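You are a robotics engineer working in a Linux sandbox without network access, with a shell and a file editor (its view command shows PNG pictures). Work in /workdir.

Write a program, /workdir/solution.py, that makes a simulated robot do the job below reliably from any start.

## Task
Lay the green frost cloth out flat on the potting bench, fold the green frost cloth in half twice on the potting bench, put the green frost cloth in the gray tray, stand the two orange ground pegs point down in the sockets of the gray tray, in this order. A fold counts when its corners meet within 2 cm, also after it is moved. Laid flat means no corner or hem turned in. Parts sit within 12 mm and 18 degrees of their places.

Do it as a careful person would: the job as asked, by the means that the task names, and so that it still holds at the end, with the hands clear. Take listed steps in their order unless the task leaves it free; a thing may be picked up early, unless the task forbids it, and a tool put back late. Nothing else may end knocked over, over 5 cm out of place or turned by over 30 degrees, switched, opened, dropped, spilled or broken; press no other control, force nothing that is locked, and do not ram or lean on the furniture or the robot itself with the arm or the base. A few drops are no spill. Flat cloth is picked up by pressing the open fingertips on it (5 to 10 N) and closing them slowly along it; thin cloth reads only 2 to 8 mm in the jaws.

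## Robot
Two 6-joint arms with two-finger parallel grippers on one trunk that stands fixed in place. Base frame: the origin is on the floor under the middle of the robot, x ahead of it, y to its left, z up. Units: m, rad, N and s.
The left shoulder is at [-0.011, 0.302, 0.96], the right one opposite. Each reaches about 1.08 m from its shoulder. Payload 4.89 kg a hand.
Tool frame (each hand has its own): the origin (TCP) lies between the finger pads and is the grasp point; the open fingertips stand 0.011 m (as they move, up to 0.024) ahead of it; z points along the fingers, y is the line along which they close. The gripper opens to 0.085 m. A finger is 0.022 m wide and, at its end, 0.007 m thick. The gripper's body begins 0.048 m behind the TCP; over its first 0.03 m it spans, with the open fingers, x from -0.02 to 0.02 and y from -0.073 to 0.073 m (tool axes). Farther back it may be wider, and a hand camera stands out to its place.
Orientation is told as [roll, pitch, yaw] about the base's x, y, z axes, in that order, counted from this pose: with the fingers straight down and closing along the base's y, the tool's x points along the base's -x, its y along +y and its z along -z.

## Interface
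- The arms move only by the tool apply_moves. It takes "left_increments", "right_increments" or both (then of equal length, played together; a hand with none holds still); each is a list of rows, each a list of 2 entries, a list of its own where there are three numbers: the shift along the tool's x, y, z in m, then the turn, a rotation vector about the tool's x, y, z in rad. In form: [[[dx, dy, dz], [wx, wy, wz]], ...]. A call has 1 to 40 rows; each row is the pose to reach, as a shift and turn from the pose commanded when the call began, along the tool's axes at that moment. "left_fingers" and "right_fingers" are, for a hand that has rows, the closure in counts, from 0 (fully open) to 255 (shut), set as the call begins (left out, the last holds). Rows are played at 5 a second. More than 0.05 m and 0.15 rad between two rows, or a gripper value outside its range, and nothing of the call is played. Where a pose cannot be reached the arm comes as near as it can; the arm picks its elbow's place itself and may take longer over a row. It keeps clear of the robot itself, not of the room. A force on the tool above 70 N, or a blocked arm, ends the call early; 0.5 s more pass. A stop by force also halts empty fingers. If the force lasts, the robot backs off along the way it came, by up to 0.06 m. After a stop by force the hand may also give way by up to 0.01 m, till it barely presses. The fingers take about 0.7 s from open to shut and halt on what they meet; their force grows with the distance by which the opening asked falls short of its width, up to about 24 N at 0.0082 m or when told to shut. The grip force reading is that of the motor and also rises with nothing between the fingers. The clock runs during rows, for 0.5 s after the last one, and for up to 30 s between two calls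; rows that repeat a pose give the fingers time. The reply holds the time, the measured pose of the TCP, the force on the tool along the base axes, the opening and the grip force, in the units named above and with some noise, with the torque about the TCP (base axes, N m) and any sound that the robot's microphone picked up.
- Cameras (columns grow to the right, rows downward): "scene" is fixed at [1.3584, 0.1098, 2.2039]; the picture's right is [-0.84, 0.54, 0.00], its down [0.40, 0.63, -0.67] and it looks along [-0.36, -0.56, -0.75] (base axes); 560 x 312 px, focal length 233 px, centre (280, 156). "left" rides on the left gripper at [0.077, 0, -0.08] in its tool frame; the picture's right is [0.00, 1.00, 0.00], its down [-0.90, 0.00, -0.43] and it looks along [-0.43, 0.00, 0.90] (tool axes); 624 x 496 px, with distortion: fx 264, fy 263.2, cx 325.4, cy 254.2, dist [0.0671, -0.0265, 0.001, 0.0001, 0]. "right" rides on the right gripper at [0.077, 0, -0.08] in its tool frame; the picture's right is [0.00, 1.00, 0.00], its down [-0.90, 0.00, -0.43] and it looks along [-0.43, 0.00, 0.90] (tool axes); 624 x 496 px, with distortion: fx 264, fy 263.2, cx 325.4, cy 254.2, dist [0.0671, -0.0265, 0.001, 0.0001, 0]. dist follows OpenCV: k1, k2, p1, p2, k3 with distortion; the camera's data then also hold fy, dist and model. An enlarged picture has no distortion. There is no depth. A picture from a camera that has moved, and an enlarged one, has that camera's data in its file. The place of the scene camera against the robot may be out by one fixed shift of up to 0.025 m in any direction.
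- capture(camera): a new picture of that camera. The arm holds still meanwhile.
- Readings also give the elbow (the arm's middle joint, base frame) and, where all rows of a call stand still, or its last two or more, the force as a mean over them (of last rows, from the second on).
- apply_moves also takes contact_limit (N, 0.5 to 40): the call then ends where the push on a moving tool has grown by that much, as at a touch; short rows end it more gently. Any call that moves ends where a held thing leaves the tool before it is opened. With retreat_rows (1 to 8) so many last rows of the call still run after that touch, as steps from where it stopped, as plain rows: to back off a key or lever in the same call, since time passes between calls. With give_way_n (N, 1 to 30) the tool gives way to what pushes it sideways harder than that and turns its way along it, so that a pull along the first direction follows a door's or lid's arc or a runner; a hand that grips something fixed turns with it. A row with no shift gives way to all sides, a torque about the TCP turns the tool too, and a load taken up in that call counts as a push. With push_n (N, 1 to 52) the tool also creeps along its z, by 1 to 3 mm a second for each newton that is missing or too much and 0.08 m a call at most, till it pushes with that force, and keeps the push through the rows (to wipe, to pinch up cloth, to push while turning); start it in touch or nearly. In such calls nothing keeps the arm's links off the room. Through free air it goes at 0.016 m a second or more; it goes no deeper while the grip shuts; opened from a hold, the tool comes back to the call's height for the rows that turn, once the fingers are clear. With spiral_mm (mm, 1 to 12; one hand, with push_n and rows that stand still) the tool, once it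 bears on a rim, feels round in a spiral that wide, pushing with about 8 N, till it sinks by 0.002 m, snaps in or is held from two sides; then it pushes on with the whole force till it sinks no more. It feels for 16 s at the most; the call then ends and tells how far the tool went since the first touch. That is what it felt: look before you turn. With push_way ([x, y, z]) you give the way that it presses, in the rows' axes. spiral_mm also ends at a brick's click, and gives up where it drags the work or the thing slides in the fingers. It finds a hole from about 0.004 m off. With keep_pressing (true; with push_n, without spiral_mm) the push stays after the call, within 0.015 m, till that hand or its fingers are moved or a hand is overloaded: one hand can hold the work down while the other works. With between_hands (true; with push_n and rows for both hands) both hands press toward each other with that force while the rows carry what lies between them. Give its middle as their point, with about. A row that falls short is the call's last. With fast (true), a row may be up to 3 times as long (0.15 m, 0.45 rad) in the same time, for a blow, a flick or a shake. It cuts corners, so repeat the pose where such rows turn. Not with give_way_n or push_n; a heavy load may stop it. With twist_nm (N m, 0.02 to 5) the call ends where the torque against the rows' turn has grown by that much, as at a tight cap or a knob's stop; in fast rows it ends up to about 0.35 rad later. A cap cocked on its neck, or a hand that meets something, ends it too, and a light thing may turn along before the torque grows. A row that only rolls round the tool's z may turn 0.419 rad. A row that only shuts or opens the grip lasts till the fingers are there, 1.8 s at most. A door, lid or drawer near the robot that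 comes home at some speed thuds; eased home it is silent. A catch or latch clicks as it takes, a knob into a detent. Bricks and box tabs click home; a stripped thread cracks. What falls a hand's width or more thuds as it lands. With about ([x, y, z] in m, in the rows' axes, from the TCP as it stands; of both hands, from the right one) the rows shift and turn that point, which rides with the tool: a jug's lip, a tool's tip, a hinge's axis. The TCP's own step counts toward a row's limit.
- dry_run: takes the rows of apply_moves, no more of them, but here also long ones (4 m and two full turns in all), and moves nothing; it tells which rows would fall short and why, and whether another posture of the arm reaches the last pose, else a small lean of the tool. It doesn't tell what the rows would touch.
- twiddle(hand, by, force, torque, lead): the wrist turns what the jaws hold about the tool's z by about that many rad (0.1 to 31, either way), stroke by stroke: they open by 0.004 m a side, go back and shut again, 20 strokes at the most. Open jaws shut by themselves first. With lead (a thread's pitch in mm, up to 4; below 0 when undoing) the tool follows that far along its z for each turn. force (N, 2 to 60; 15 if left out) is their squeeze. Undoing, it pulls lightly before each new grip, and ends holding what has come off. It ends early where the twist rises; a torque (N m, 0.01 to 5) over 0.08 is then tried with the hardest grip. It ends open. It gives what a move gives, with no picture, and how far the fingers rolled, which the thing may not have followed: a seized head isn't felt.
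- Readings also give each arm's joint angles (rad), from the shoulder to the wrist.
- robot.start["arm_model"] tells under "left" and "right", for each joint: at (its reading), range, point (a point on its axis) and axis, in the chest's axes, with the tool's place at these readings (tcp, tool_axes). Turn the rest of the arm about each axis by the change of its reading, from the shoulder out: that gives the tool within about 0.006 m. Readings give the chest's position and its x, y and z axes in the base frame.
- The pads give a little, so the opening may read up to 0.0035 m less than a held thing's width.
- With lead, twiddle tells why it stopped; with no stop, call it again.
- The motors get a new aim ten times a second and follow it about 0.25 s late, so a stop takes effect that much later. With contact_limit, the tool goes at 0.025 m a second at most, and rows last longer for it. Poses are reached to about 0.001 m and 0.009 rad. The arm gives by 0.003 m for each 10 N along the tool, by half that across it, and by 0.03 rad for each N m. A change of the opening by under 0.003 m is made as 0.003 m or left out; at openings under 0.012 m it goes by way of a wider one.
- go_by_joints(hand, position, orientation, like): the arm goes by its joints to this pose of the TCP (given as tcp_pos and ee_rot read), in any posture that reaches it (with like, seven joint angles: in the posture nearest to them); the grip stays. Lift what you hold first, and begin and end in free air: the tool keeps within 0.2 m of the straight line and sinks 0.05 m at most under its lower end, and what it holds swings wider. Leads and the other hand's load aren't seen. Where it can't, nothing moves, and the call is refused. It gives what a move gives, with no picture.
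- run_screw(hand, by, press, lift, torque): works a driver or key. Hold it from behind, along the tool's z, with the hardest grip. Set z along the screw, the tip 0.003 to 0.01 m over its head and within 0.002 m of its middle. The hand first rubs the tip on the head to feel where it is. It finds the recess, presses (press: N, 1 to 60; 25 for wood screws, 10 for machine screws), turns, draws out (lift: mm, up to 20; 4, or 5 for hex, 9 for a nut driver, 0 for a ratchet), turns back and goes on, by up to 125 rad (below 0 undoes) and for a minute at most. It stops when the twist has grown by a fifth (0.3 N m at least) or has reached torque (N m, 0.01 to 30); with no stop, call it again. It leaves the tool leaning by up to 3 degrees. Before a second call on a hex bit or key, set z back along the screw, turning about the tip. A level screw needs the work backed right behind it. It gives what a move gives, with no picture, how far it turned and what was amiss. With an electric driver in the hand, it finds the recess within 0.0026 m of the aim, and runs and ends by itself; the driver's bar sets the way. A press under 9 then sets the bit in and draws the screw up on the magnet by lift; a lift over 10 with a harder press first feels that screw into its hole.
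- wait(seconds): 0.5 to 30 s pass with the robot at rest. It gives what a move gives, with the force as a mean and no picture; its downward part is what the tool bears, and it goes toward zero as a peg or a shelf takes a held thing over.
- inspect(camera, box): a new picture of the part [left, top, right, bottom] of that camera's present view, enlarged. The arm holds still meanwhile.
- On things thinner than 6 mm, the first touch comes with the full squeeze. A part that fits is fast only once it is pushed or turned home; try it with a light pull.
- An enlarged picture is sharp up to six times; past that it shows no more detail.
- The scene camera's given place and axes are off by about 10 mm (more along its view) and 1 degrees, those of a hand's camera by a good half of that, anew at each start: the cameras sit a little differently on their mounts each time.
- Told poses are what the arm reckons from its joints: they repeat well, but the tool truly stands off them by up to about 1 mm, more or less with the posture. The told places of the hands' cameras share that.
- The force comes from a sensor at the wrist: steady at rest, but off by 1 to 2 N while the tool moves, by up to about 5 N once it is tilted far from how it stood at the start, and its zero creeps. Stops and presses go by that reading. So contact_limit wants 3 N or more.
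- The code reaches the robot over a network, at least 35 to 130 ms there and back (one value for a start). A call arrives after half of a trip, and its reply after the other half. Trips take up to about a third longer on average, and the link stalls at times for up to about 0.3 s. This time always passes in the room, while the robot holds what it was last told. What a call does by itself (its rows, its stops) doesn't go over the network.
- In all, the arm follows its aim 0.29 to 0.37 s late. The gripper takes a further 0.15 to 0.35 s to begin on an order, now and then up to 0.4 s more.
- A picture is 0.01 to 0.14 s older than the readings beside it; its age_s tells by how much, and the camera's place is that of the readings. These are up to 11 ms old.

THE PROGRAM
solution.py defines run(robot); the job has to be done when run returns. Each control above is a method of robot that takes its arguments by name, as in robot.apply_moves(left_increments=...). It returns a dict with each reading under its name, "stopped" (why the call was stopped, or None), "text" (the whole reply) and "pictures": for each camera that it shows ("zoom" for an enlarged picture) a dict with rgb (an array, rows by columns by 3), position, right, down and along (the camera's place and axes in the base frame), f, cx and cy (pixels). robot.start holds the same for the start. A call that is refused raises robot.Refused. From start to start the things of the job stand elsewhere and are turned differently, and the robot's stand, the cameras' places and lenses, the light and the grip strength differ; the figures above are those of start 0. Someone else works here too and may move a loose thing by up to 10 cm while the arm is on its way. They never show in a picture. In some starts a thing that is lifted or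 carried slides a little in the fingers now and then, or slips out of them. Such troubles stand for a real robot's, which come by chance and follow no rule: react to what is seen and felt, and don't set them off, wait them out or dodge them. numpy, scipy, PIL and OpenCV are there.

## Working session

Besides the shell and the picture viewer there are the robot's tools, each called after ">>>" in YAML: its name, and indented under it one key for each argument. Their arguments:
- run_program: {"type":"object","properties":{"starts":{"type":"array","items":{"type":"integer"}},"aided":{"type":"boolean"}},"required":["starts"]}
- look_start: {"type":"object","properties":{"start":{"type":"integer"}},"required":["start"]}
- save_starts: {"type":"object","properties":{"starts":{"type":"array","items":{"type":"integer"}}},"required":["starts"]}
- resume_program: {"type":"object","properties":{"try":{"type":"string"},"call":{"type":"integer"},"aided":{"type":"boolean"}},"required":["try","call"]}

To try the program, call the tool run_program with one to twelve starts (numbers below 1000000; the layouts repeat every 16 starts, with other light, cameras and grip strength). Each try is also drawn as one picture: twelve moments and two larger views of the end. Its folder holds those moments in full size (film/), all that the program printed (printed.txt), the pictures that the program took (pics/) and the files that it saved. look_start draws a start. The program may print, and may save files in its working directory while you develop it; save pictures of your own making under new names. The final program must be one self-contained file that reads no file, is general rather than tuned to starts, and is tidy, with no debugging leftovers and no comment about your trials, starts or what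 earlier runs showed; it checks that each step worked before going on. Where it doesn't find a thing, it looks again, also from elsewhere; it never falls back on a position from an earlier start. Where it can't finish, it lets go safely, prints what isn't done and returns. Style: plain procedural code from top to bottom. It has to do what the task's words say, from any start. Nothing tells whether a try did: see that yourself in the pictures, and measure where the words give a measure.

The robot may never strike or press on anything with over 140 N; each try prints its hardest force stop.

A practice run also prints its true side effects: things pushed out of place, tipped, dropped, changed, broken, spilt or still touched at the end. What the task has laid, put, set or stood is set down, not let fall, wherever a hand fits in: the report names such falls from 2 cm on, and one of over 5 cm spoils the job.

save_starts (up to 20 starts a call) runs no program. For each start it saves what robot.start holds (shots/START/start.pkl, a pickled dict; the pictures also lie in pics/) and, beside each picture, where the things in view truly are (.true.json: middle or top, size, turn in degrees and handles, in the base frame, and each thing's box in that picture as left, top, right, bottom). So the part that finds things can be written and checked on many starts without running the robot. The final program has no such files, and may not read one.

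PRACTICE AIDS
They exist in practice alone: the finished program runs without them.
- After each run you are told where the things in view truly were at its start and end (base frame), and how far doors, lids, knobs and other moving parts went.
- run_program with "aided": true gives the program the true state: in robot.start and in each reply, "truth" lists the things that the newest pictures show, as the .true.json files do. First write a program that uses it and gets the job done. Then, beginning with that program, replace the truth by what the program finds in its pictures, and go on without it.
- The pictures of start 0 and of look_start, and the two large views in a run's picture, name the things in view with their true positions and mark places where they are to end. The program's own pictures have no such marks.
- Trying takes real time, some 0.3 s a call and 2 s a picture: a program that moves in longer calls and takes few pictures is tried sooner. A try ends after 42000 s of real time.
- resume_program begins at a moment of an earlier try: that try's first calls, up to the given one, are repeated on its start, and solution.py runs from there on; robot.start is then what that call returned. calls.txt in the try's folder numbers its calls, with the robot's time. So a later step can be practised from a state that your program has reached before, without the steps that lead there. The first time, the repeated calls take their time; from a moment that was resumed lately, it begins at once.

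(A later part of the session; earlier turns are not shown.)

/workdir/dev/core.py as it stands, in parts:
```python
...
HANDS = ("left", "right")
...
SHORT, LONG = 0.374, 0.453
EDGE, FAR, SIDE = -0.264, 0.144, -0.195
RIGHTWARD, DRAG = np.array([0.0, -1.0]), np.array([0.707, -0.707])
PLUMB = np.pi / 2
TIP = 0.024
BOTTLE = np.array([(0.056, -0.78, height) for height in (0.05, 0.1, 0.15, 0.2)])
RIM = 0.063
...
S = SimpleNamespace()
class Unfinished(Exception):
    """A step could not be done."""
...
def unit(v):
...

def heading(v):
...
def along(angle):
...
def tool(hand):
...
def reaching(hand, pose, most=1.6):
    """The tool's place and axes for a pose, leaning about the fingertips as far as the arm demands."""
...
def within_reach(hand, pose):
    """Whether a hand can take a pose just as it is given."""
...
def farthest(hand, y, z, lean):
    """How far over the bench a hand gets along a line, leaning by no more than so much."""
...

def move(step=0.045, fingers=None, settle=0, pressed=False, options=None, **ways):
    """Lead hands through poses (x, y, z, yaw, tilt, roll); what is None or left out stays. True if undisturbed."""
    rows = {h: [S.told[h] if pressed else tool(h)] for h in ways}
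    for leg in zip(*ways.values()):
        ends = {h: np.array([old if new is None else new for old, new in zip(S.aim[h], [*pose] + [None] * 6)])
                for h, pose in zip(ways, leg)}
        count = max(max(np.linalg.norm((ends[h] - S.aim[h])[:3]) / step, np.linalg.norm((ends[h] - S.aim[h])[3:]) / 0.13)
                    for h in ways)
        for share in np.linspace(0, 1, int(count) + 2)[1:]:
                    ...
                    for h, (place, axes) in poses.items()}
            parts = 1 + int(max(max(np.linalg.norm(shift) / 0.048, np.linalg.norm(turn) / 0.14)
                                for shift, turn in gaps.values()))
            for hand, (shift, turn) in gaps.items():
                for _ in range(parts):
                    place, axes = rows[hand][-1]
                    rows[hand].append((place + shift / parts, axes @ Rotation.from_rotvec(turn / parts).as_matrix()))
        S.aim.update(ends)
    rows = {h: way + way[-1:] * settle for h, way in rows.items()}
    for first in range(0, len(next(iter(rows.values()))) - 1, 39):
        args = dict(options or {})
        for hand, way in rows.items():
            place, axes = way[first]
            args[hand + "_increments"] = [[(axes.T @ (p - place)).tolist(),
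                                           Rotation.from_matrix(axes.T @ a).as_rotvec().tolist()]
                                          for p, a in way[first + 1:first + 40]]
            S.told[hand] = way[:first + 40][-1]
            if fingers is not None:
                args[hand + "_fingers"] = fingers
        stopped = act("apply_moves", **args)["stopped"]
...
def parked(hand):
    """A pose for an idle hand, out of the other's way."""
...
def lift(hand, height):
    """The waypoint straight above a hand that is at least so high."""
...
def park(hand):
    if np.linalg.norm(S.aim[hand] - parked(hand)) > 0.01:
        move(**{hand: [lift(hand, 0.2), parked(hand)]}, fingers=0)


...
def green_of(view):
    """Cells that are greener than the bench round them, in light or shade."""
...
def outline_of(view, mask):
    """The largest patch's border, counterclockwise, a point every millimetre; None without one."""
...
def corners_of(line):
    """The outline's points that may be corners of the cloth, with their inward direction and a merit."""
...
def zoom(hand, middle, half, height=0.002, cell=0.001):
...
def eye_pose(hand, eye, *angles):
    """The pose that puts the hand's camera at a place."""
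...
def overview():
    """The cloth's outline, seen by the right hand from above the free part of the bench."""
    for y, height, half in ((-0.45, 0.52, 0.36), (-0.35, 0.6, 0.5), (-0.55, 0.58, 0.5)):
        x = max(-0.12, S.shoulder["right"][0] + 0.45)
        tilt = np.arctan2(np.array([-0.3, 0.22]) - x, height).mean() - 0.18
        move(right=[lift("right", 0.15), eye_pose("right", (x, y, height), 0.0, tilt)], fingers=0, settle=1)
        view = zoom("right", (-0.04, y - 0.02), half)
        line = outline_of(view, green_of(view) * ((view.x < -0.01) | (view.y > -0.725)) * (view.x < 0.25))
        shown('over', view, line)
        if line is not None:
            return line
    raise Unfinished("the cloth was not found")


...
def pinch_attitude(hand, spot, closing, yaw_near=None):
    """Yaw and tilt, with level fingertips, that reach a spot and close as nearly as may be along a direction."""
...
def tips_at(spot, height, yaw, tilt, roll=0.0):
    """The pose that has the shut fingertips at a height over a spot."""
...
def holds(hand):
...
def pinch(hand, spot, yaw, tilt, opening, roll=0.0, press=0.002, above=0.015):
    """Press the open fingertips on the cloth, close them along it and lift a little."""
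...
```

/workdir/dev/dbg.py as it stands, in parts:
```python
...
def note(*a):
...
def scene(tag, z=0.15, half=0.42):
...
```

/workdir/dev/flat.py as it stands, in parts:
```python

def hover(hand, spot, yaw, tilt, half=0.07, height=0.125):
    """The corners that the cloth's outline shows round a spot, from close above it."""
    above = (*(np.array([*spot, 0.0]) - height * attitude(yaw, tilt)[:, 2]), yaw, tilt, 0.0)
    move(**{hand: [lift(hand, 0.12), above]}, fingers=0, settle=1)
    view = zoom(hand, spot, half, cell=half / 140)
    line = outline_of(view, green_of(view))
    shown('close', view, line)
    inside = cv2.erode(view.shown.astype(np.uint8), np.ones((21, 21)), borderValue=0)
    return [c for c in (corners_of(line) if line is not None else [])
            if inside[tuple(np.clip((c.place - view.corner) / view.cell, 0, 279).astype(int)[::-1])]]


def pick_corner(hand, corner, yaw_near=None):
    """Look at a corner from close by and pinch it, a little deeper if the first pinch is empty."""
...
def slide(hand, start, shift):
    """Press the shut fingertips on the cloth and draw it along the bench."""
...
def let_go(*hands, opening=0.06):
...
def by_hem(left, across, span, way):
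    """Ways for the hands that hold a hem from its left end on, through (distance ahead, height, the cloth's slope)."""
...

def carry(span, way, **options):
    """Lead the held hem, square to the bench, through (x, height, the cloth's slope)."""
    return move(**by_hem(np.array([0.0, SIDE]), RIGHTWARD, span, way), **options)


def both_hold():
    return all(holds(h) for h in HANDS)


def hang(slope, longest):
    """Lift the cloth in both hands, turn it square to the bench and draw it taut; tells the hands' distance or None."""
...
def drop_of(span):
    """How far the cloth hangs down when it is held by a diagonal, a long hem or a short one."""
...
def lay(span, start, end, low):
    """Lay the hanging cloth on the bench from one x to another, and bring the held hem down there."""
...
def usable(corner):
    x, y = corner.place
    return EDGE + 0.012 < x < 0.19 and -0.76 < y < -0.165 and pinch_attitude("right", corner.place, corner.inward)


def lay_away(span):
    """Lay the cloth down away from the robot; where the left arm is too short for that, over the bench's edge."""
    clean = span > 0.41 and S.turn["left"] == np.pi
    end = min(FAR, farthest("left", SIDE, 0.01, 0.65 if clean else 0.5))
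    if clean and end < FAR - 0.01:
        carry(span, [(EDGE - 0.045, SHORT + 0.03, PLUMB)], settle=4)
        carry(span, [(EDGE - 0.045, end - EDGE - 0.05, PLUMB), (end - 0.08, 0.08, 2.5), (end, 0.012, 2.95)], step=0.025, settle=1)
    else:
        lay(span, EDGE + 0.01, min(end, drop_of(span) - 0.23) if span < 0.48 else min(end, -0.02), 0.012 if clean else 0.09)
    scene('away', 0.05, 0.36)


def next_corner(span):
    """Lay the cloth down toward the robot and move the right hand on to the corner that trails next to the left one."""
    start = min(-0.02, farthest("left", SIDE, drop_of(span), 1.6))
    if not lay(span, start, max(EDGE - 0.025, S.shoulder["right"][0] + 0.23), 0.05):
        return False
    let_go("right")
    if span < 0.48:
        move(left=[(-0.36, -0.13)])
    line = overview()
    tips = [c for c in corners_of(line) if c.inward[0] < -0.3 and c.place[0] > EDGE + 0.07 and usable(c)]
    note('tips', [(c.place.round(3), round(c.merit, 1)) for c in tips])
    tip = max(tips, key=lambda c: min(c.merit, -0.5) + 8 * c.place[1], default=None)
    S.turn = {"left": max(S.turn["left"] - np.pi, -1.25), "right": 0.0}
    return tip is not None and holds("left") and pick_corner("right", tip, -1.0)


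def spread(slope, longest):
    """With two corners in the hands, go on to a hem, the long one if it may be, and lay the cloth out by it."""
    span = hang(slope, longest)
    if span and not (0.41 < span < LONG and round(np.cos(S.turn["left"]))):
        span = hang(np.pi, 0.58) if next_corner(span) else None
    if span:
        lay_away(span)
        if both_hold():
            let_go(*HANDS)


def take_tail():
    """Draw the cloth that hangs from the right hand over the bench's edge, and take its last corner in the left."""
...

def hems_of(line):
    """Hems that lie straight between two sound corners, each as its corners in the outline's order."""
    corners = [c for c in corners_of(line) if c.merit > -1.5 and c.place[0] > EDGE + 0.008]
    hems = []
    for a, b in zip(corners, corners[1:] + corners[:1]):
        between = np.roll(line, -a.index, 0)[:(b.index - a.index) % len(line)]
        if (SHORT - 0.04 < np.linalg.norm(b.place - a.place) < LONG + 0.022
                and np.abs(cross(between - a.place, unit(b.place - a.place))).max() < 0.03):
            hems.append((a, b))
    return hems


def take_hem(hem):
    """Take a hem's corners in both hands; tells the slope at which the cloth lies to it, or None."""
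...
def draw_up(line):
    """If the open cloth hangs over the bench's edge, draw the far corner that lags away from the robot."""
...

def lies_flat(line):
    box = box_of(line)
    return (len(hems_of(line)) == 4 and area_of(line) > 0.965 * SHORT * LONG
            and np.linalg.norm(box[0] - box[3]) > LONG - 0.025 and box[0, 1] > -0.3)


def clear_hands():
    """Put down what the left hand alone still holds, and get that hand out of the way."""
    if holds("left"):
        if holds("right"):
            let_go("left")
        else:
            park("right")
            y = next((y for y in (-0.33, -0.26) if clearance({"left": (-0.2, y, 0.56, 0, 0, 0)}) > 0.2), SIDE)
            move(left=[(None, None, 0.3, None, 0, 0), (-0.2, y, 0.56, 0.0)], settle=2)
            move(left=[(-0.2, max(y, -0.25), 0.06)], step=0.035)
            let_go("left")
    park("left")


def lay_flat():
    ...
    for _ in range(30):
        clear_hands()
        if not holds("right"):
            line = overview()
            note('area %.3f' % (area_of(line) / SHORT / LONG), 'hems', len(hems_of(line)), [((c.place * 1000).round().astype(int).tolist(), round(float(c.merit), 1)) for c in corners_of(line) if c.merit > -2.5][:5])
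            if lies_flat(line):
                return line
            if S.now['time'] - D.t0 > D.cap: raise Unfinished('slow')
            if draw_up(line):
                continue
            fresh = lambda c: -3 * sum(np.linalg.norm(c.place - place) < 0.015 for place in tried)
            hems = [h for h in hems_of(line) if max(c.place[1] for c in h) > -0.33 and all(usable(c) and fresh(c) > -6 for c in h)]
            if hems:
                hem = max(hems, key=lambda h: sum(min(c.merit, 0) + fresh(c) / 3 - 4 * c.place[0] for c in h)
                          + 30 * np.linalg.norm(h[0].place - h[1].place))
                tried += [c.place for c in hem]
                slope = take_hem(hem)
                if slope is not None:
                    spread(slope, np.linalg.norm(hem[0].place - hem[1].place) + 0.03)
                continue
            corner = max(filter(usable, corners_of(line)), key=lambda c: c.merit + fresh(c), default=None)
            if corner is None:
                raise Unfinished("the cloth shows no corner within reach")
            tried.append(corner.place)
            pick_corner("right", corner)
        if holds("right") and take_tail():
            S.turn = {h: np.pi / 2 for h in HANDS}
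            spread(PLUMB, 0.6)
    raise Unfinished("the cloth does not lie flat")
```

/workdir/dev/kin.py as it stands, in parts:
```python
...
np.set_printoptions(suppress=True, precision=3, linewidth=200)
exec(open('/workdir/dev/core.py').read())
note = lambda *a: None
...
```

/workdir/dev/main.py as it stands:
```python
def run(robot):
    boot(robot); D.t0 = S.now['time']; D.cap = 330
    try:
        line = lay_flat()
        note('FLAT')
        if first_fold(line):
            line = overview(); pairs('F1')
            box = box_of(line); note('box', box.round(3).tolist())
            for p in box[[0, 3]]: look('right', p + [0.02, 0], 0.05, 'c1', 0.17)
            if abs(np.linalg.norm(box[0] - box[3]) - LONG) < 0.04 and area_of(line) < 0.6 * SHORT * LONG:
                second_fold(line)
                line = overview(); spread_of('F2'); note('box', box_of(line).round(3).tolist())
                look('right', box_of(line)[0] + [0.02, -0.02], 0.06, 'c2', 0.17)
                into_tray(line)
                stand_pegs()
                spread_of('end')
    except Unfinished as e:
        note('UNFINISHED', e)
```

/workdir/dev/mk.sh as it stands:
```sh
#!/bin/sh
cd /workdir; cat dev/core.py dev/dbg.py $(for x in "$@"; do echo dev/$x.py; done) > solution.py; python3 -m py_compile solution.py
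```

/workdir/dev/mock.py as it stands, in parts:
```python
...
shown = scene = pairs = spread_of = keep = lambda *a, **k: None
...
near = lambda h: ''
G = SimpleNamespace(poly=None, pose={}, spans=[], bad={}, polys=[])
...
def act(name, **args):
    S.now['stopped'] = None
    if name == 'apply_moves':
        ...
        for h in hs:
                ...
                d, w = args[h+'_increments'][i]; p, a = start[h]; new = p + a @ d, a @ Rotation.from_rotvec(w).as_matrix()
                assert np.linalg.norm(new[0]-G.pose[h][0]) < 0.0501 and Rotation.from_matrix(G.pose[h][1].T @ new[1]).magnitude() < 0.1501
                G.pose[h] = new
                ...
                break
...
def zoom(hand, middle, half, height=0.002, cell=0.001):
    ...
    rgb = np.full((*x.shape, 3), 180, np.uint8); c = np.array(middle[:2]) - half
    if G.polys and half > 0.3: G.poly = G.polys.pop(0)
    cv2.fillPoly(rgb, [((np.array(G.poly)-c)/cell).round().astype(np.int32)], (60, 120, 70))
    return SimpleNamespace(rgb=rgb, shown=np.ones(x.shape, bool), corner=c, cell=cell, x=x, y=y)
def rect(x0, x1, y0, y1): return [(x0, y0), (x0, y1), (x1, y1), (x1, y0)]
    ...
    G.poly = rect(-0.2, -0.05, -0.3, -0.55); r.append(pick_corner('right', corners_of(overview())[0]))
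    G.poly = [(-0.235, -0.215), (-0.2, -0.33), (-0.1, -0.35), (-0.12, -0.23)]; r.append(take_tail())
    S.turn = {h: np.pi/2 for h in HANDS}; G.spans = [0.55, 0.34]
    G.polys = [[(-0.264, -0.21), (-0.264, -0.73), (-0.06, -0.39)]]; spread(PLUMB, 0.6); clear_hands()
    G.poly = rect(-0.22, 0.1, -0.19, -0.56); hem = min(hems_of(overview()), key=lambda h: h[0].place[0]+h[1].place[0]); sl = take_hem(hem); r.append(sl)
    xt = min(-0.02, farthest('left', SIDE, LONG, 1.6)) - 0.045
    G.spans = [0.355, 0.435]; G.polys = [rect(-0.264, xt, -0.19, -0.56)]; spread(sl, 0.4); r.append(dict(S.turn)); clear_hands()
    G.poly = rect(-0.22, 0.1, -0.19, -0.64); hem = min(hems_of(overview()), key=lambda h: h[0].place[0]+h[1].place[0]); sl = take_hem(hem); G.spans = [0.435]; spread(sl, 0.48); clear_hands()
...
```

View /workdir/start0/pics/000_scene.png

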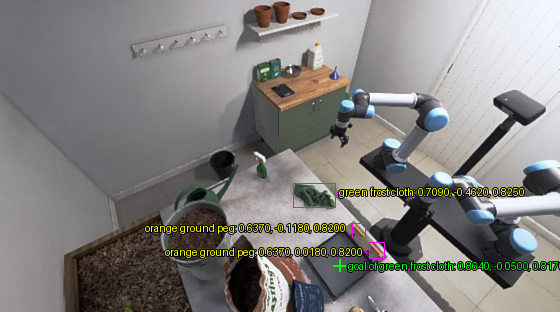

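```bash
cd /workdir
python3 - <<'E'
import re
p='/workdir/dev/core.py'; s=open(p).read()
s=s.replace("RIGHTWARD, DRAG = np.array([0.0, -1.0]), np.array([0.707, -0.707])","RIGHTWARD, DRAG = np.array([0.0, -1.0]), np.array([0.914, -0.407])")
old=s[s.index("def move("):s.index("    rows = {h: way + way[-1:] * settle")]
new='''def between(hand, start, end, share):
    """A pose part of the way from one to another, passing wide of the arm's base."""
    pose, base = start + share * (end - start), S.shoulder[hand][:2]
    radius = max(np.linalg.norm(pose[:2] - base), min(0.3, *(np.linalg.norm(p[:2] - base) for p in (start, end))))
    return np.array([*(base + radius * unit(pose[:2] - base)), *pose[2:]])


def move(step=0.045, fingers=None, settle=0, pressed=False, options=None, **ways):
    """Lead hands through poses (x, y, z, yaw, tilt, roll); what is None or left out stays. True if undisturbed."""
    pace = max(1.0, step / 0.045)
    rows = {h: [S.told[h] if pressed else tool(h)] for h in ways}
    for leg in zip(*ways.values()):
        ends = {h: np.array([old if new is None else new for old, new in zip(S.aim[h], [*pose] + [None] * 6)])
                for h, pose in zip(ways, leg)}
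        count = max(max(np.linalg.norm((ends[h] - S.aim[h])[:3]) / step,
                        np.linalg.norm((ends[h] - S.aim[h])[3:]) / (0.13 * pace)) for h in ways)
        for share in [*np.linspace(0, 1, int(count) + 2)[1:], 1.0][:None if pace > 1 and count > 0.1 else -1]:
            poses = {h: reaching(h, between(h, S.aim[h], ends[h], share)) for h in ways}
            gaps = {h: (place - rows[h][-1][0], Rotation.from_matrix(rows[h][-1][1].T @ axes).as_rotvec())
                    for h, (place, axes) in poses.items()}
            parts = 1 + int(max(max(np.linalg.norm(shift) / 0.048, np.linalg.norm(turn) / 0.14)
                                for shift, turn in gaps.values()) / pace)
            for hand, (shift, turn) in gaps.items():
                for _ in range(parts):
                    place, axes = rows[hand][-1]
                    rows[hand].append((place + shift / parts, axes @ Rotation.from_rotvec(turn / parts).as_matrix()))
        S.aim.update(ends)
'''
s=s.replace(old,new)
s=s.replace('''        args = dict(options or {})
''','''        args = dict(options or {}, fast=True) if pace > 1 else dict(options or {})
''')
s=s.replace("TIP = 0.024\n","TIP, SWIFT = 0.024, 0.1\n")
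s=s.replace("move(**{hand: [lift(hand, 0.2), parked(hand)]}, fingers=0)","move(**{hand: [lift(hand, 0.2), parked(hand)]}, step=SWIFT, fingers=0)")
old=s[s.index("        x = max(-0.12, S.shoulder[\"right\"][0] + 0.45)"):s.index("        view = zoom(\"right\", (-0.04, y - 0.02), half)")]
new='''        for x in np.arange(max(-0.12, S.shoulder["right"][0] + 0.45), -0.5, -0.02):
            pose = eye_pose("right", (x, y, height), 0.0, np.arctan2(np.array([-0.3, 0.22]) - x, height).mean() - 0.18)
            if within_reach("right", pose):
                break
        move(right=[lift("right", 0.15), pose], step=SWIFT, fingers=0, settle=1)
'''
s=s.replace(old,new)
open(p,'w').write(s)

p='/workdir/dev/flat.py'; s=open(p).read()
s=s.replace("move(**{hand: [lift(hand, 0.12), above]}, fingers=0, settle=1)","move(**{hand: [lift(hand, 0.12), above]}, step=SWIFT, fingers=0, settle=1)")
s=s.replace('''    inside = cv2.erode(view.shown.astype(np.uint8), np.ones((21, 21)), borderValue=0)
    return [c for c in (corners_of(line) if line is not None else [])
            if inside[tuple(np.clip((c.place - view.corner) / view.cell, 0, 279).astype(int)[::-1])]]
''','''    return corners_within(view, line)
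''')
s=s.replace('''def hover(''','''def corners_within(view, line):
    """The outline's corners, but for those that the view's own border makes."""
    inside = cv2.erode(view.shown.astype(np.uint8), np.ones((21, 21)), borderValue=0)
    return [c for c in (corners_of(line) if line is not None else [])
            if inside[tuple(np.clip((c.place - view.corner) / view.cell, 0, len(inside) - 1).astype(int)[::-1])]]


def hover(''',1)
old=s[s.index("def carry("):s.index("def both_hold")]
new='''def carry(span, way, **options):
    """Lead the held hem, square to the bench, through (x, height, the cloth's slope)."""
    return move(**by_hem(np.array([0.0, SIDE - 0.04 * (span < 0.385)]), RIGHTWARD, span, way), **options)


'''
s=s.replace(old,new)
old=s[s.index("def lay_away("):s.index("def hems_of")]
new='''def lay_away(span):
    """Lay the cloth down away from the robot; where the left arm is too short for that, over the bench's edge."""
    clean = span > 0.41 and S.turn["left"] == np.pi
    end = min(FAR if clean else 0.05, farthest("left", SIDE - 0.04 * (span < 0.385), 0.01, 0.65 if clean else 0.5))
    if clean and end < FAR - 0.01:
        carry(span, [(EDGE - 0.045, SHORT + 0.03, PLUMB)], settle=4)
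        carry(span, [(EDGE - 0.045, end - EDGE - 0.05, PLUMB), (end - 0.08, 0.08, 2.5), (end, 0.012, 2.95)], step=0.025, settle=1)
    else:
        lay(span, EDGE + 0.01, min(end, drop_of(span) - 0.23) if span < 0.48 else min(end, -0.02), 0.012 if clean else 0.09)
    scene('away', 0.05, 0.36)


def next_corner(span, by_tips):
    """Lay the cloth down toward the robot and move the right hand on to the corner that trails next to the left one."""
    start = min(farthest("left", SIDE - 0.04, 0.29 if by_tips else drop_of(span), 1.6), farthest("right", SIDE, 0.0, 0.2) + 0.045, 0.1)
    if by_tips:
        carry(span, [(min(start, 0.0), 0.31, PLUMB)], settle=4)
        carry(span, [(min(start, 0.0) - 0.06, 0.27, 1.4), (-0.25, 0.06, 0.6)], step=0.025)
    else:
        lay(span, start, -0.25, 0.05)
    if not both_hold():
        return False
    let_go("right")
    move(left=[(-0.29, -0.18) if by_tips else (-0.36, -0.13)])
    line = overview()
    tips = [c for c in corners_of(line) if c.inward[0] < -0.3 and c.place[0] > EDGE + 0.07 and usable(c)]
    note('tips', [(c.place.round(3), round(c.merit, 1)) for c in tips])
    tip = max(tips, key=lambda c: min(c.merit, -0.5) + 8 * c.place[1], default=None)
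    S.turn = {"left": max(S.turn["left"] - np.pi, -1.25), "right": 0.0}
    return tip is not None and holds("left") and pick_corner("right", tip, -1.0)


def spread(slope, longest):
    """With two corners in the hands, go on to a hem, the long one if it may be, and lay the cloth out by it."""
    span = hang(slope, longest)
    if span and not (0.41 < span < LONG and slope != PLUMB):
        span = hang(np.pi, 0.58) if next_corner(span, slope == PLUMB) else None
    if span:
        lay_away(span)
        if both_hold():
            let_go(*HANDS)


def watch_edge():
    """The outline and corners of what lies on the bench by its front edge, as the left hand sees them."""
    view = zoom("left", (-0.16, -0.28), 0.16)
    line = outline_of(view, green_of(view) * (view.x > EDGE + 0.003))
    shown('tail', view)
    return line, corners_within(view, line)


def take_tail():
    """Draw the cloth that hangs from the right hand over the bench's edge, and take its last corner in the left."""
    crossing = np.array([EDGE, -0.22])
    for height in (0.38, 0.27):
        park("left")
        move(right=[(None, None, 0.32, None, 0, 0), (-0.2, -0.3, 0.62, 0.9), (*(crossing - 0.05 * DRAG),)], settle=4)
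        move(right=[(None, None, height), (*(crossing + (height - 0.04) * DRAG), 0.24)], step=0.03)
        if not holds("right"):
            return False
        move(left=[eye_pose("left", (-0.25, -0.1, 0.3), 0.0, 0.0)], step=SWIFT, fingers=0, settle=1)
        for _ in range(9):
            line = watch_edge()[0]
            if line is None or line[:, 0].min() > EDGE + 0.025:
                break
            pull = 0.022 if line[:, 0].min() > EDGE + 0.006 else 0.045
            move(right=[(*(S.aim["right"][:3] + pull * np.array([*DRAG, 0.3])),)], step=0.02, settle=1)
        reach = np.linalg.norm(S.aim["right"][:2] - crossing)
        move(right=[(*(crossing + min(reach, 0.46) * along(-0.9)), S.aim["right"][2] - 0.05, 0.65)])
        tail = min(watch_edge()[1], key=lambda c: c.place @ DRAG - 0.012 * max(c.merit, -3), default=None)
        note('tail', tail and (tail.place.round(3), round(tail.merit, 1)), near('right'))
        if not holds("right"):
            return False
        if tail and tail.place[0] > EDGE + 0.01 and pick_corner("left", tail, 0.8):
            return True
    move(right=[(None, None, 0.06)])
    let_go("right")
    return False


'''
s=s.replace(old,new)
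s=s.replace('''            move(left=[(-0.2, max(y, -0.25), 0.06)], step=0.035)
''','''            move(left=[(None, None, 0.25), (min(0.0, farthest("left", -0.25, 0.0, 0.5)), -0.25, 0.05)], step=0.035)
''')
old=s[s.index("def lies_flat("):s.index("def clear_hands")]
s=s.replace(old, '''def draw_off_board(line):
    """If a hem's left corner lies on the board, draw the hem to the right by its other corner."""
    for hem in hems_of(line):
        right, left = sorted(hem, key=lambda c: c.place[1])
        if left.place[1] > -0.17 and right.place[1] < -0.4 and max(c.place[0] for c in hem) < 0.05 and usable(right):
            slide("right", right.place + 0.035 * right.inward, (left.place[1] + 0.21) * RIGHTWARD)
            return True
    return False


'''+old+'''def take_any(line, tried):
    """Take the likeliest corner in the right hand, or else any part of the cloth's edge."""
    corner = max(filter(usable, corners_of(line)), key=lambda c: c.merit - 3 * times_in(tried, c.place), default=None)
    if corner and times_in(tried, corner.place) < 2:
        tried.append(corner.place)
        return pick_corner("right", corner)
    sides = np.roll(line, -8, 0) - np.roll(line, 8, 0)
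    edge = [SimpleNamespace(place=place, inward=along(heading(side) + np.pi / 2)) for place, side in zip(line[::20], sides[::20])]
    edge.sort(key=lambda e: times_in(tried, e.place) - np.linalg.norm(e.place - line.mean(0)))
    spot = next(filter(usable, edge), None)
    if spot is None:
        raise Unfinished("the cloth lies out of reach")
    tried.append(spot.place)
    stance = pinch_attitude("right", spot.place, spot.inward)
    move(right=[tips_at(spot.place, 0.1, *stance)], step=SWIFT)
    return pinch("right", spot.place + 0.025 * spot.inward, *stance, 0.06, above=0.04)


def times_in(tried, place):
    return sum(np.linalg.norm(place - earlier) < 0.015 for earlier in tried)


''')
old=s[s.index("            if draw_up(line):"):s.index("        if holds(\"right\") and take_tail():")]
new='''            if draw_up(line) or draw_off_board(line):
                continue
            hems = [h for h in hems_of(line) if max(c.place[1] for c in h) > -0.35
                    and all(usable(c) and times_in(tried, c.place) < 2 for c in h)]
            if hems:
                hem = max(hems, key=lambda h: sum(min(c.merit, 0) - times_in(tried, c.place) - 4 * c.place[0] for c in h)
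                          + 30 * np.linalg.norm(h[0].place - h[1].place))
                tried += [c.place for c in hem]
                slope = take_hem(hem)
                if slope is not None:
                    spread(slope, np.linalg.norm(hem[0].place - hem[1].place) + 0.03)
                continue
            take_any(line, tried)
'''
s=s.replace(old,new)
s=s.replace("EDGE + 0.012 < x < 0.19 and","EDGE + 0.012 < x < 0.22 and")
open(p,'w').write(s)

p='/workdir/dev/mock.py'; s=open(p).read()
s=s.replace("assert np.linalg.norm(new[0]-G.pose[h][0]) < 0.0501 and Rotation.from_matrix(G.pose[h][1].T @ new[1]).magnitude() < 0.1501","k = 3 if args.get('fast') else 1; assert np.linalg.norm(new[0]-G.pose[h][0]) < 0.0501*k and Rotation.from_matrix(G.pose[h][1].T @ new[1]).magnitude() < 0.1501*k")
s=s.replace("G.poly = [(-0.235, -0.215), (-0.2, -0.33), (-0.1, -0.35), (-0.12, -0.23)]; r.append(take_tail())","G.poly = [(-0.235, -0.25), (-0.19, -0.35), (-0.1, -0.35), (-0.12, -0.23)]; G.pulls = 4; r.append(take_tail())")
s=s.replace("    if G.polys and half > 0.3: G.poly = G.polys.pop(0)\n","    if G.polys and half > 0.3: G.poly = G.polys.pop(0)\n    if half == 0.16 and G.pulls: G.pulls -= 1; cv2.fillPoly(rgb, [((np.array(rect(-0.3, -0.15, -0.22, -0.3))-c)/cell).round().astype(np.int32)], (60, 120, 70))\n")
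s=s.replace("G.poly = rect(-0.22, 0.1, -0.19, -0.56); hem","G.poly = rect(-0.22, 0.1, -0.23, -0.6); hem")
s=s.replace("xt = min(-0.02, farthest('left', SIDE, LONG, 1.6)) - 0.045","xt = min(farthest('left', SIDE-0.04, LONG, 1.6), farthest('right', SIDE, 0.0, 0.2) + 0.045, 0.1) - 0.045; r.append(round(xt, 2))")
s=s.replace("G.polys = [rect(-0.264, xt, -0.19, -0.56)]","G.polys = [rect(-0.264, xt, -0.23, -0.6)]")
open(p,'w').write(s)
E
time (for n in 0 1 9 5 11 10 14 7; do python3 dev/mock.py $n > /tmp/mock$n.txt 2>&1 & done; wait); cat /tmp/mock{0,1,9,5,11,10,14,7}.txt | cut -c1-200; nproc
```

```text
0 t 342 [True, True, 0.0, np.float64(-0.07), {'left': 0.0, 'right': 0.0}, True, True, np.True_, True]
1 t 346 [True, True, 0.0, np.float64(-0.12), {'left': 0.0, 'right': 0.0}, True, True, np.True_, True]
     arms hover<pick_corner 0.027 [[-0.23, -0.24, 0.12], [-0.21, -0.59, 0.03]]
     arms pinch<pick_corner 0.017 [[-0.22, -0.24, 0.1], [-0.21, -0.59, 0.03]]
     arms let_go<next_corner 0.003 [[-0.25, -0.24, 0.07], [-0.25, -0.58, 0.17]]
     arms next_corner<spread 0.004 [[-0.28, -0.21, 0.07], [-0.25, -0.58, 0.17]]
9 t 346 [True, True, 0.0, np.float64(-0.09), {'left': 0.0, 'right': 0.0}, True, True, np.True_, True]
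5 t 344 [True, True, 0.0, np.float64(-0.0), {'left': 0.0, 'right': 0.0}, True, True, np.True_, True]
11 t 343 [True, True, 0.0, 0.06, {'left': 0.0, 'right': 0.0}, True, True, np.True_, True]
     strain right lay<lay_away 0.002 [[0.14, -0.2, 0.04], [0.14, -0.62, 0.04]]
10 t 334 [True, True, 0.0, 0.06, {'left': 0.0, 'right': 0.0}, True, True, np.True_, True]
     strain right lay<lay_away 0.002 [[0.13, -0.19, 0.04], [0.13, -0.62, 0.04]]
     strain right let_go<spread 0.002 [[0.14, -0.2, 0.06], [0.14, -0.62, 0.06]]
14 t 346 [True, True, 0.0, np.float64(0.02), {'left': 0.0, 'right': 0.0}, True, True, np.True_, True]
7 t 337 [True, True, 0.0, 0.06, {'left': 0.0, 'right': 0.0}, True, True, np.True_, True]
2
real	2m1.799s
user	3m52.759s
sys	0m2.704s
```

```bash
cd /workdir; python3 - <<'E'
p='/workdir/dev/flat.py'; s=open(p).read()
print(s.count("0.04 * (span < 0.385)"), s.count("SIDE - 0.04,"))
s=s.replace("0.04 * (span < 0.385)","0.02 * (span < 0.385)").replace("SIDE - 0.04,","SIDE - 0.02,")
open(p,'w').write(s)
p='/workdir/dev/mock.py'; s=open(p).read()
s=s.replace("-0.23, -0.6)","-0.21, -0.58)").replace("SIDE-0.04","SIDE-0.02")
open(p,'w').write(s)
E
python3 dev/mock.py 1 | cut -c1-200; sed -i 's/D.cap = 330/D.cap = 260/' dev/main.py; dev/mk.sh flat fold pegs main; echo built
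```

```text
2 1
1 t 349 [True, True, 0.0, np.float64(-0.11), {'left': 0.0, 'right': 0.0}, True, True, np.True_, True]
     arms hover<pick_corner 0.005 [[-0.24, -0.25, 0.12], [0.02, -0.58, 0.24]]
built
```

>>> run_program:
  starts: [0,1,2,3,5,9,11,14]
  aided: true

```text
start 0: the program ran to its end; ended at 314 s after 155 calls; force stops 0; side effects: none; picture: runs/053_start0/film.png
truly, at the start (base frame, m): green frost cloth middle [0.709, -0.462, 0.825], its own corners [[0.666, -0.348, 0.801], [0.603, -0.456, 0.816], [0.807, -0.57, 0.801], [0.782, -0.418, 0.804]], 20% lying open; potting bench top [1.11, 0.11, 0.8], turned -90.0 degrees; gray tray top [0.864, -0.05, 0.817], turned -90.0 degrees; orange ground peg middle [0.637, 0.018, 0.82], turned 180.0 degrees; orange ground peg middle [0.637, -0.118, 0.82], turned 0.0 degrees
truly, at the end (base frame, m): green frost cloth middle [0.785, -0.445, 0.809], its own corners [[0.88, -0.31, 0.831], [0.806, -0.585, 0.826], [0.652, -0.634, 0.801], [0.715, -0.305, 0.806]], 41% lying open; potting bench top [1.11, 0.11, 0.8], turned -90.0 degrees; gray tray top [0.864, -0.05, 0.817], turned -90.0 degrees; orange ground peg middle [0.637, 0.018, 0.82], turned 180.0 degrees; orange ground peg middle [0.644, -0.119, 0.82], turned 12.0 degrees
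truly, parts that move: small spray bottle trigger turns from 0 (shut) to 20 (open) degrees: -0 at the start, -0 to -0 on the way, -0 at the end

start 1: the program ran to its end; ended at 341 s after 171 calls; force stops 0; side effects: none; picture: runs/053_start1/film.png
truly, at the start (base frame, m): green frost cloth middle [0.34, -0.665, 0.82], its own corners [[0.395, -0.575, 0.801], [0.279, -0.554, 0.814], [0.28, -0.793, 0.806], [0.451, -0.769, 0.801]], 28% lying open; potting bench top [1.04, -0.459, 0.8], turned -135.0 degrees; gray tray top [0.752, -0.399, 0.817], turned -135.0 degrees; orange ground peg middle [0.64, -0.19, 0.82], turned 135.0 degrees; orange ground peg middle [0.544, -0.286, 0.82], turned -45.0 degrees
truly, at the end (base frame, m): green frost cloth middle [0.434, -0.577, 0.809], its own corners [[0.545, -0.489, 0.809], [0.307, -0.626, 0.816], [0.227, -0.634, 0.801], [0.475, -0.382, 0.81]], 42% lying open; gray tray top [0.752, -0.399, 0.817], turned -135.0 degrees; orange ground peg middle [0.64, -0.19, 0.82], turned 135.0 degrees; orange ground peg middle [0.551, -0.292, 0.82], turned -26.0 degrees
truly, parts that move: small spray bottle trigger turns from 0 (shut) to 20 (open) degrees: -0 at the start, -0 to -0 on the way, -0 at the end

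start 2: the program ran to its end; ended at 263 s after 136 calls; force stops 0; side effects: none; picture: runs/053_start2/film.png
truly, at the start (base frame, m): green frost cloth middle [0.59, -0.19, 0.827], its own corners [[0.567, -0.079, 0.801], [0.491, -0.189, 0.806], [0.673, -0.289, 0.801], [0.718, -0.173, 0.801]], 21% lying open; potting bench top [1.01, 0.41, 0.8], turned -90.0 degrees; gray tray top [0.764, 0.25, 0.817], turned -90.0 degrees; orange ground peg middle [0.537, 0.318, 0.82], turned 180.0 degrees; orange ground peg middle [0.537, 0.182, 0.82], turned 0.0 degrees; frost kit board middle [0.712, 0.25, 0.806], turned -90.0 degrees; gray tray middle [0.751, 0.25, 0.838], turned -90.0 degrees
truly, at the end (base frame, m): green frost cloth middle [0.716, -0.153, 0.801], its own corners [[0.527, 0.064, 0.806], [0.825, -0.036, 0.805], [0.916, -0.361, 0.801], [0.542, -0.39, 0.808]], 95% lying open; potting bench top [1.01, 0.41, 0.8], turned -90.0 degrees; gray tray top [0.764, 0.25, 0.817], turned -90.0 degrees; orange ground peg middle [0.537, 0.318, 0.82], turned -180.0 degrees; orange ground peg middle [0.537, 0.182, 0.82], turned 0.0 degrees
truly, parts that move: small spray bottle trigger turns from 0 (shut) to 20 (open) degrees: -0 at the start, -0 to -0 on the way, -0 at the end

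start 3: the program ran to its end; ended at 387 s after 186 calls; force stops 0; side effects: none; picture: runs/053_start3/film.png
truly, at the start (base frame, m): green frost cloth middle [0.739, -0.207, 0.825], its own corners [[0.725, -0.098, 0.801], [0.624, -0.178, 0.813], [0.799, -0.301, 0.801], [0.792, -0.153, 0.851]], 21% lying open; potting bench top [1.06, 0.36, 0.8], turned -90.0 degrees; gray tray top [0.814, 0.2, 0.817], turned -90.0 degrees; orange ground peg middle [0.587, 0.268, 0.82], turned 180.0 degrees; orange ground peg middle [0.587, 0.132, 0.82], turned 0.0 degrees; frost kit board middle [0.762, 0.2, 0.806], turned -90.0 degrees; gray tray middle [0.801, 0.2, 0.838], turned -90.0 degrees; small spray bottle middle [0.87, -0.585, 0.912], turned 110.0 degrees
truly, at the end (base frame, m): green frost cloth middle [0.689, -0.115, 0.82], its own corners [[0.636, -0.201, 0.801], [0.721, -0.005, 0.814], [0.592, -0.048, 0.806], [0.674, -0.162, 0.801]], 24% lying open; potting bench top [1.06, 0.36, 0.8], turned -90.0 degrees; gray tray top [0.814, 0.2, 0.817], turned -90.0 degrees; orange ground peg middle [0.587, 0.268, 0.82], turned 180.0 degrees; orange ground peg middle [0.587, 0.132, 0.82], turned 0.0 degrees
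truly, parts that move: small spray bottle trigger turns from 0 (shut) to 20 (open) degrees: -0 at the start, -0 to -0 on the way, -0 at the end

start 5: the program ran to its end; ended at 389 s after 200 calls; force stops 0; side effects: none; picture: runs/053_start5/film.png
truly, at the start (base frame, m): green frost cloth middle [0.781, -0.205, 0.826], its own corners [[0.776, -0.092, 0.801], [0.669, -0.17, 0.813], [0.824, -0.338, 0.801], [0.79, -0.154, 0.869]], 18% lying open; potting bench top [1.16, 0.36, 0.8], turned -90.0 degrees; gray tray top [0.914, 0.2, 0.817], turned -90.0 degrees; orange ground peg middle [0.687, 0.268, 0.82], turned 180.0 degrees; orange ground peg middle [0.687, 0.132, 0.82], turned 0.0 degrees; frost kit board middle [0.862, 0.2, 0.806], turned -90.0 degrees
truly, at the end (base frame, m): green frost cloth middle [0.887, -0.17, 0.804], its own corners [[1.038, -0.091, 0.823], [0.986, -0.345, 0.805], [0.689, -0.357, 0.802], [0.705, 0.005, 0.821]], 70% lying open; potting bench top [1.16, 0.36, 0.8], turned -90.0 degrees; gray tray top [0.914, 0.2, 0.817], turned -90.0 degrees; orange ground peg middle [0.687, 0.268, 0.82], turned 180.0 degrees; orange ground peg middle [0.687, 0.132, 0.82], turned 0.0 degrees
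truly, parts that move: small spray bottle trigger turns from 0 (shut) to 20 (open) degrees: -0 at the start, -0 to -0 on the way, -0 at the end

start 9: the program ran to its end; ended at 262 s after 131 calls; force stops 0; side effects: none; picture: runs/053_start9/film.png
truly, at the start (base frame, m): green frost cloth middle [0.403, -0.529, 0.823], its own corners [[0.45, -0.435, 0.801], [0.331, -0.432, 0.813], [0.396, -0.646, 0.805], [0.426, -0.566, 0.842]], 21% lying open; gray tray top [0.823, -0.328, 0.817], turned -135.0 degrees; orange ground peg middle [0.711, -0.119, 0.82], turned 135.0 degrees; orange ground peg middle [0.615, -0.216, 0.82], turned -45.0 degrees; small spray bottle middle [0.308, -0.923, 0.912], turned 65.0 degrees
truly, at the end (base frame, m): green frost cloth middle [0.461, -0.549, 0.801], its own corners [[0.751, -0.516, 0.801], [0.486, -0.258, 0.803], [0.172, -0.587, 0.801], [0.446, -0.844, 0.804]], 100% lying open; gray tray top [0.823, -0.328, 0.817], turned -135.0 degrees; orange ground peg middle [0.711, -0.119, 0.82], turned 135.0 degrees; orange ground peg middle [0.615, -0.216, 0.82], turned -45.0 degrees
truly, parts that move: small spray bottle trigger turns from 0 (shut) to 20 (open) degrees: -0 at the start, -0 to -0 on the way, -0 at the end

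start 11: the program ran to its end; ended at 322 s after 160 calls; force stops 1, the hardest at 88 N; side effects: none; picture: runs/053_start11/film.png
truly, at the start (base frame, m): green frost cloth middle [0.374, -0.087, 0.828], its own corners [[0.309, 0.017, 0.801], [0.263, -0.108, 0.814], [0.476, -0.192, 0.801], [0.367, -0.023, 0.859]], 17% lying open; potting bench top [0.76, 0.46, 0.8], turned -90.0 degrees; gray tray top [0.514, 0.3, 0.817], turned -90.0 degrees; orange ground peg middle [0.287, 0.368, 0.82], turned 180.0 degrees; orange ground peg middle [0.287, 0.232, 0.82], turned 0.0 degrees; pouch top middle [0.819, 0.343, 0.927]; gray tray middle [0.501, 0.3, 0.838], turned -90.0 degrees; small spray bottle middle [0.57, -0.485, 0.912], turned 110.0 degrees; mycorrhizae pouch middle [0.759, 0.378, 0.854], turned -121.0 degrees; frost kit board middle [0.462, 0.3, 0.806], turned -90.0 degrees; ball of twine middle [0.612, 0.514, 0.835], turned -90.0 degrees; potting scoop middle [0.5, 0.57, 0.821], turned -80.0 degrees
truly, at the end (base frame, m): green frost cloth middle [0.493, -0.094, 0.804], its own corners [[0.613, 0.104, 0.812], [0.567, -0.229, 0.815], [0.317, -0.302, 0.801], [0.311, 0.053, 0.801]], 67% lying open; potting bench top [0.76, 0.46, 0.8], turned -90.0 degrees; gray tray top [0.514, 0.3, 0.817], turned -90.0 degrees; orange ground peg middle [0.287, 0.368, 0.82], turned 180.0 degrees; orange ground peg middle [0.315, 0.233, 0.822], turned -115.0 degrees
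truly, parts that move: small spray bottle trigger turns from 0 (shut) to 20 (open) degrees: -0 at the start, -0 to -0 on the way, -0 at the end

start 14: the program ran to its end; ended at 273 s after 154 calls; force stops 0; side effects: none; picture: runs/053_start14/film.png
truly, at the start (base frame, m): green frost cloth middle [0.789, -0.185, 0.828], its own corners [[0.78, -0.066, 0.801], [0.687, -0.142, 0.816], [0.849, -0.288, 0.807], [0.803, -0.12, 0.839]], 16% lying open; potting bench top [1.11, 0.41, 0.8], turned -90.0 degrees; gray tray top [0.864, 0.25, 0.817], turned -90.0 degrees; orange ground peg middle [0.637, 0.318, 0.82], turned 180.0 degrees; orange ground peg middle [0.637, 0.182, 0.82], turned 0.0 degrees; frost kit board middle [0.812, 0.25, 0.806], turned -90.0 degrees; gray tray middle [0.851, 0.25, 0.838], turned -90.0 degrees
truly, at the end (base frame, m): green frost cloth middle [0.658, -0.061, 0.818], its own corners [[0.783, -0.064, 0.807], [0.721, -0.018, 0.801], [0.571, 0.069, 0.739], [0.685, 0.006, 0.801]], 21% lying open; potting bench top [1.11, 0.41, 0.8], turned -90.0 degrees; gray tray top [0.864, 0.25, 0.817], turned -90.0 degrees; orange ground peg middle [0.637, 0.318, 0.82], turned 180.0 degrees; orange ground peg middle [0.637, 0.182, 0.82], turned 0.0 degrees
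truly, parts that move: small spray bottle trigger turns from 0 (shut) to 20 (open) degrees: -0 at the start, -0 to -0 on the way, -0 at the end
```

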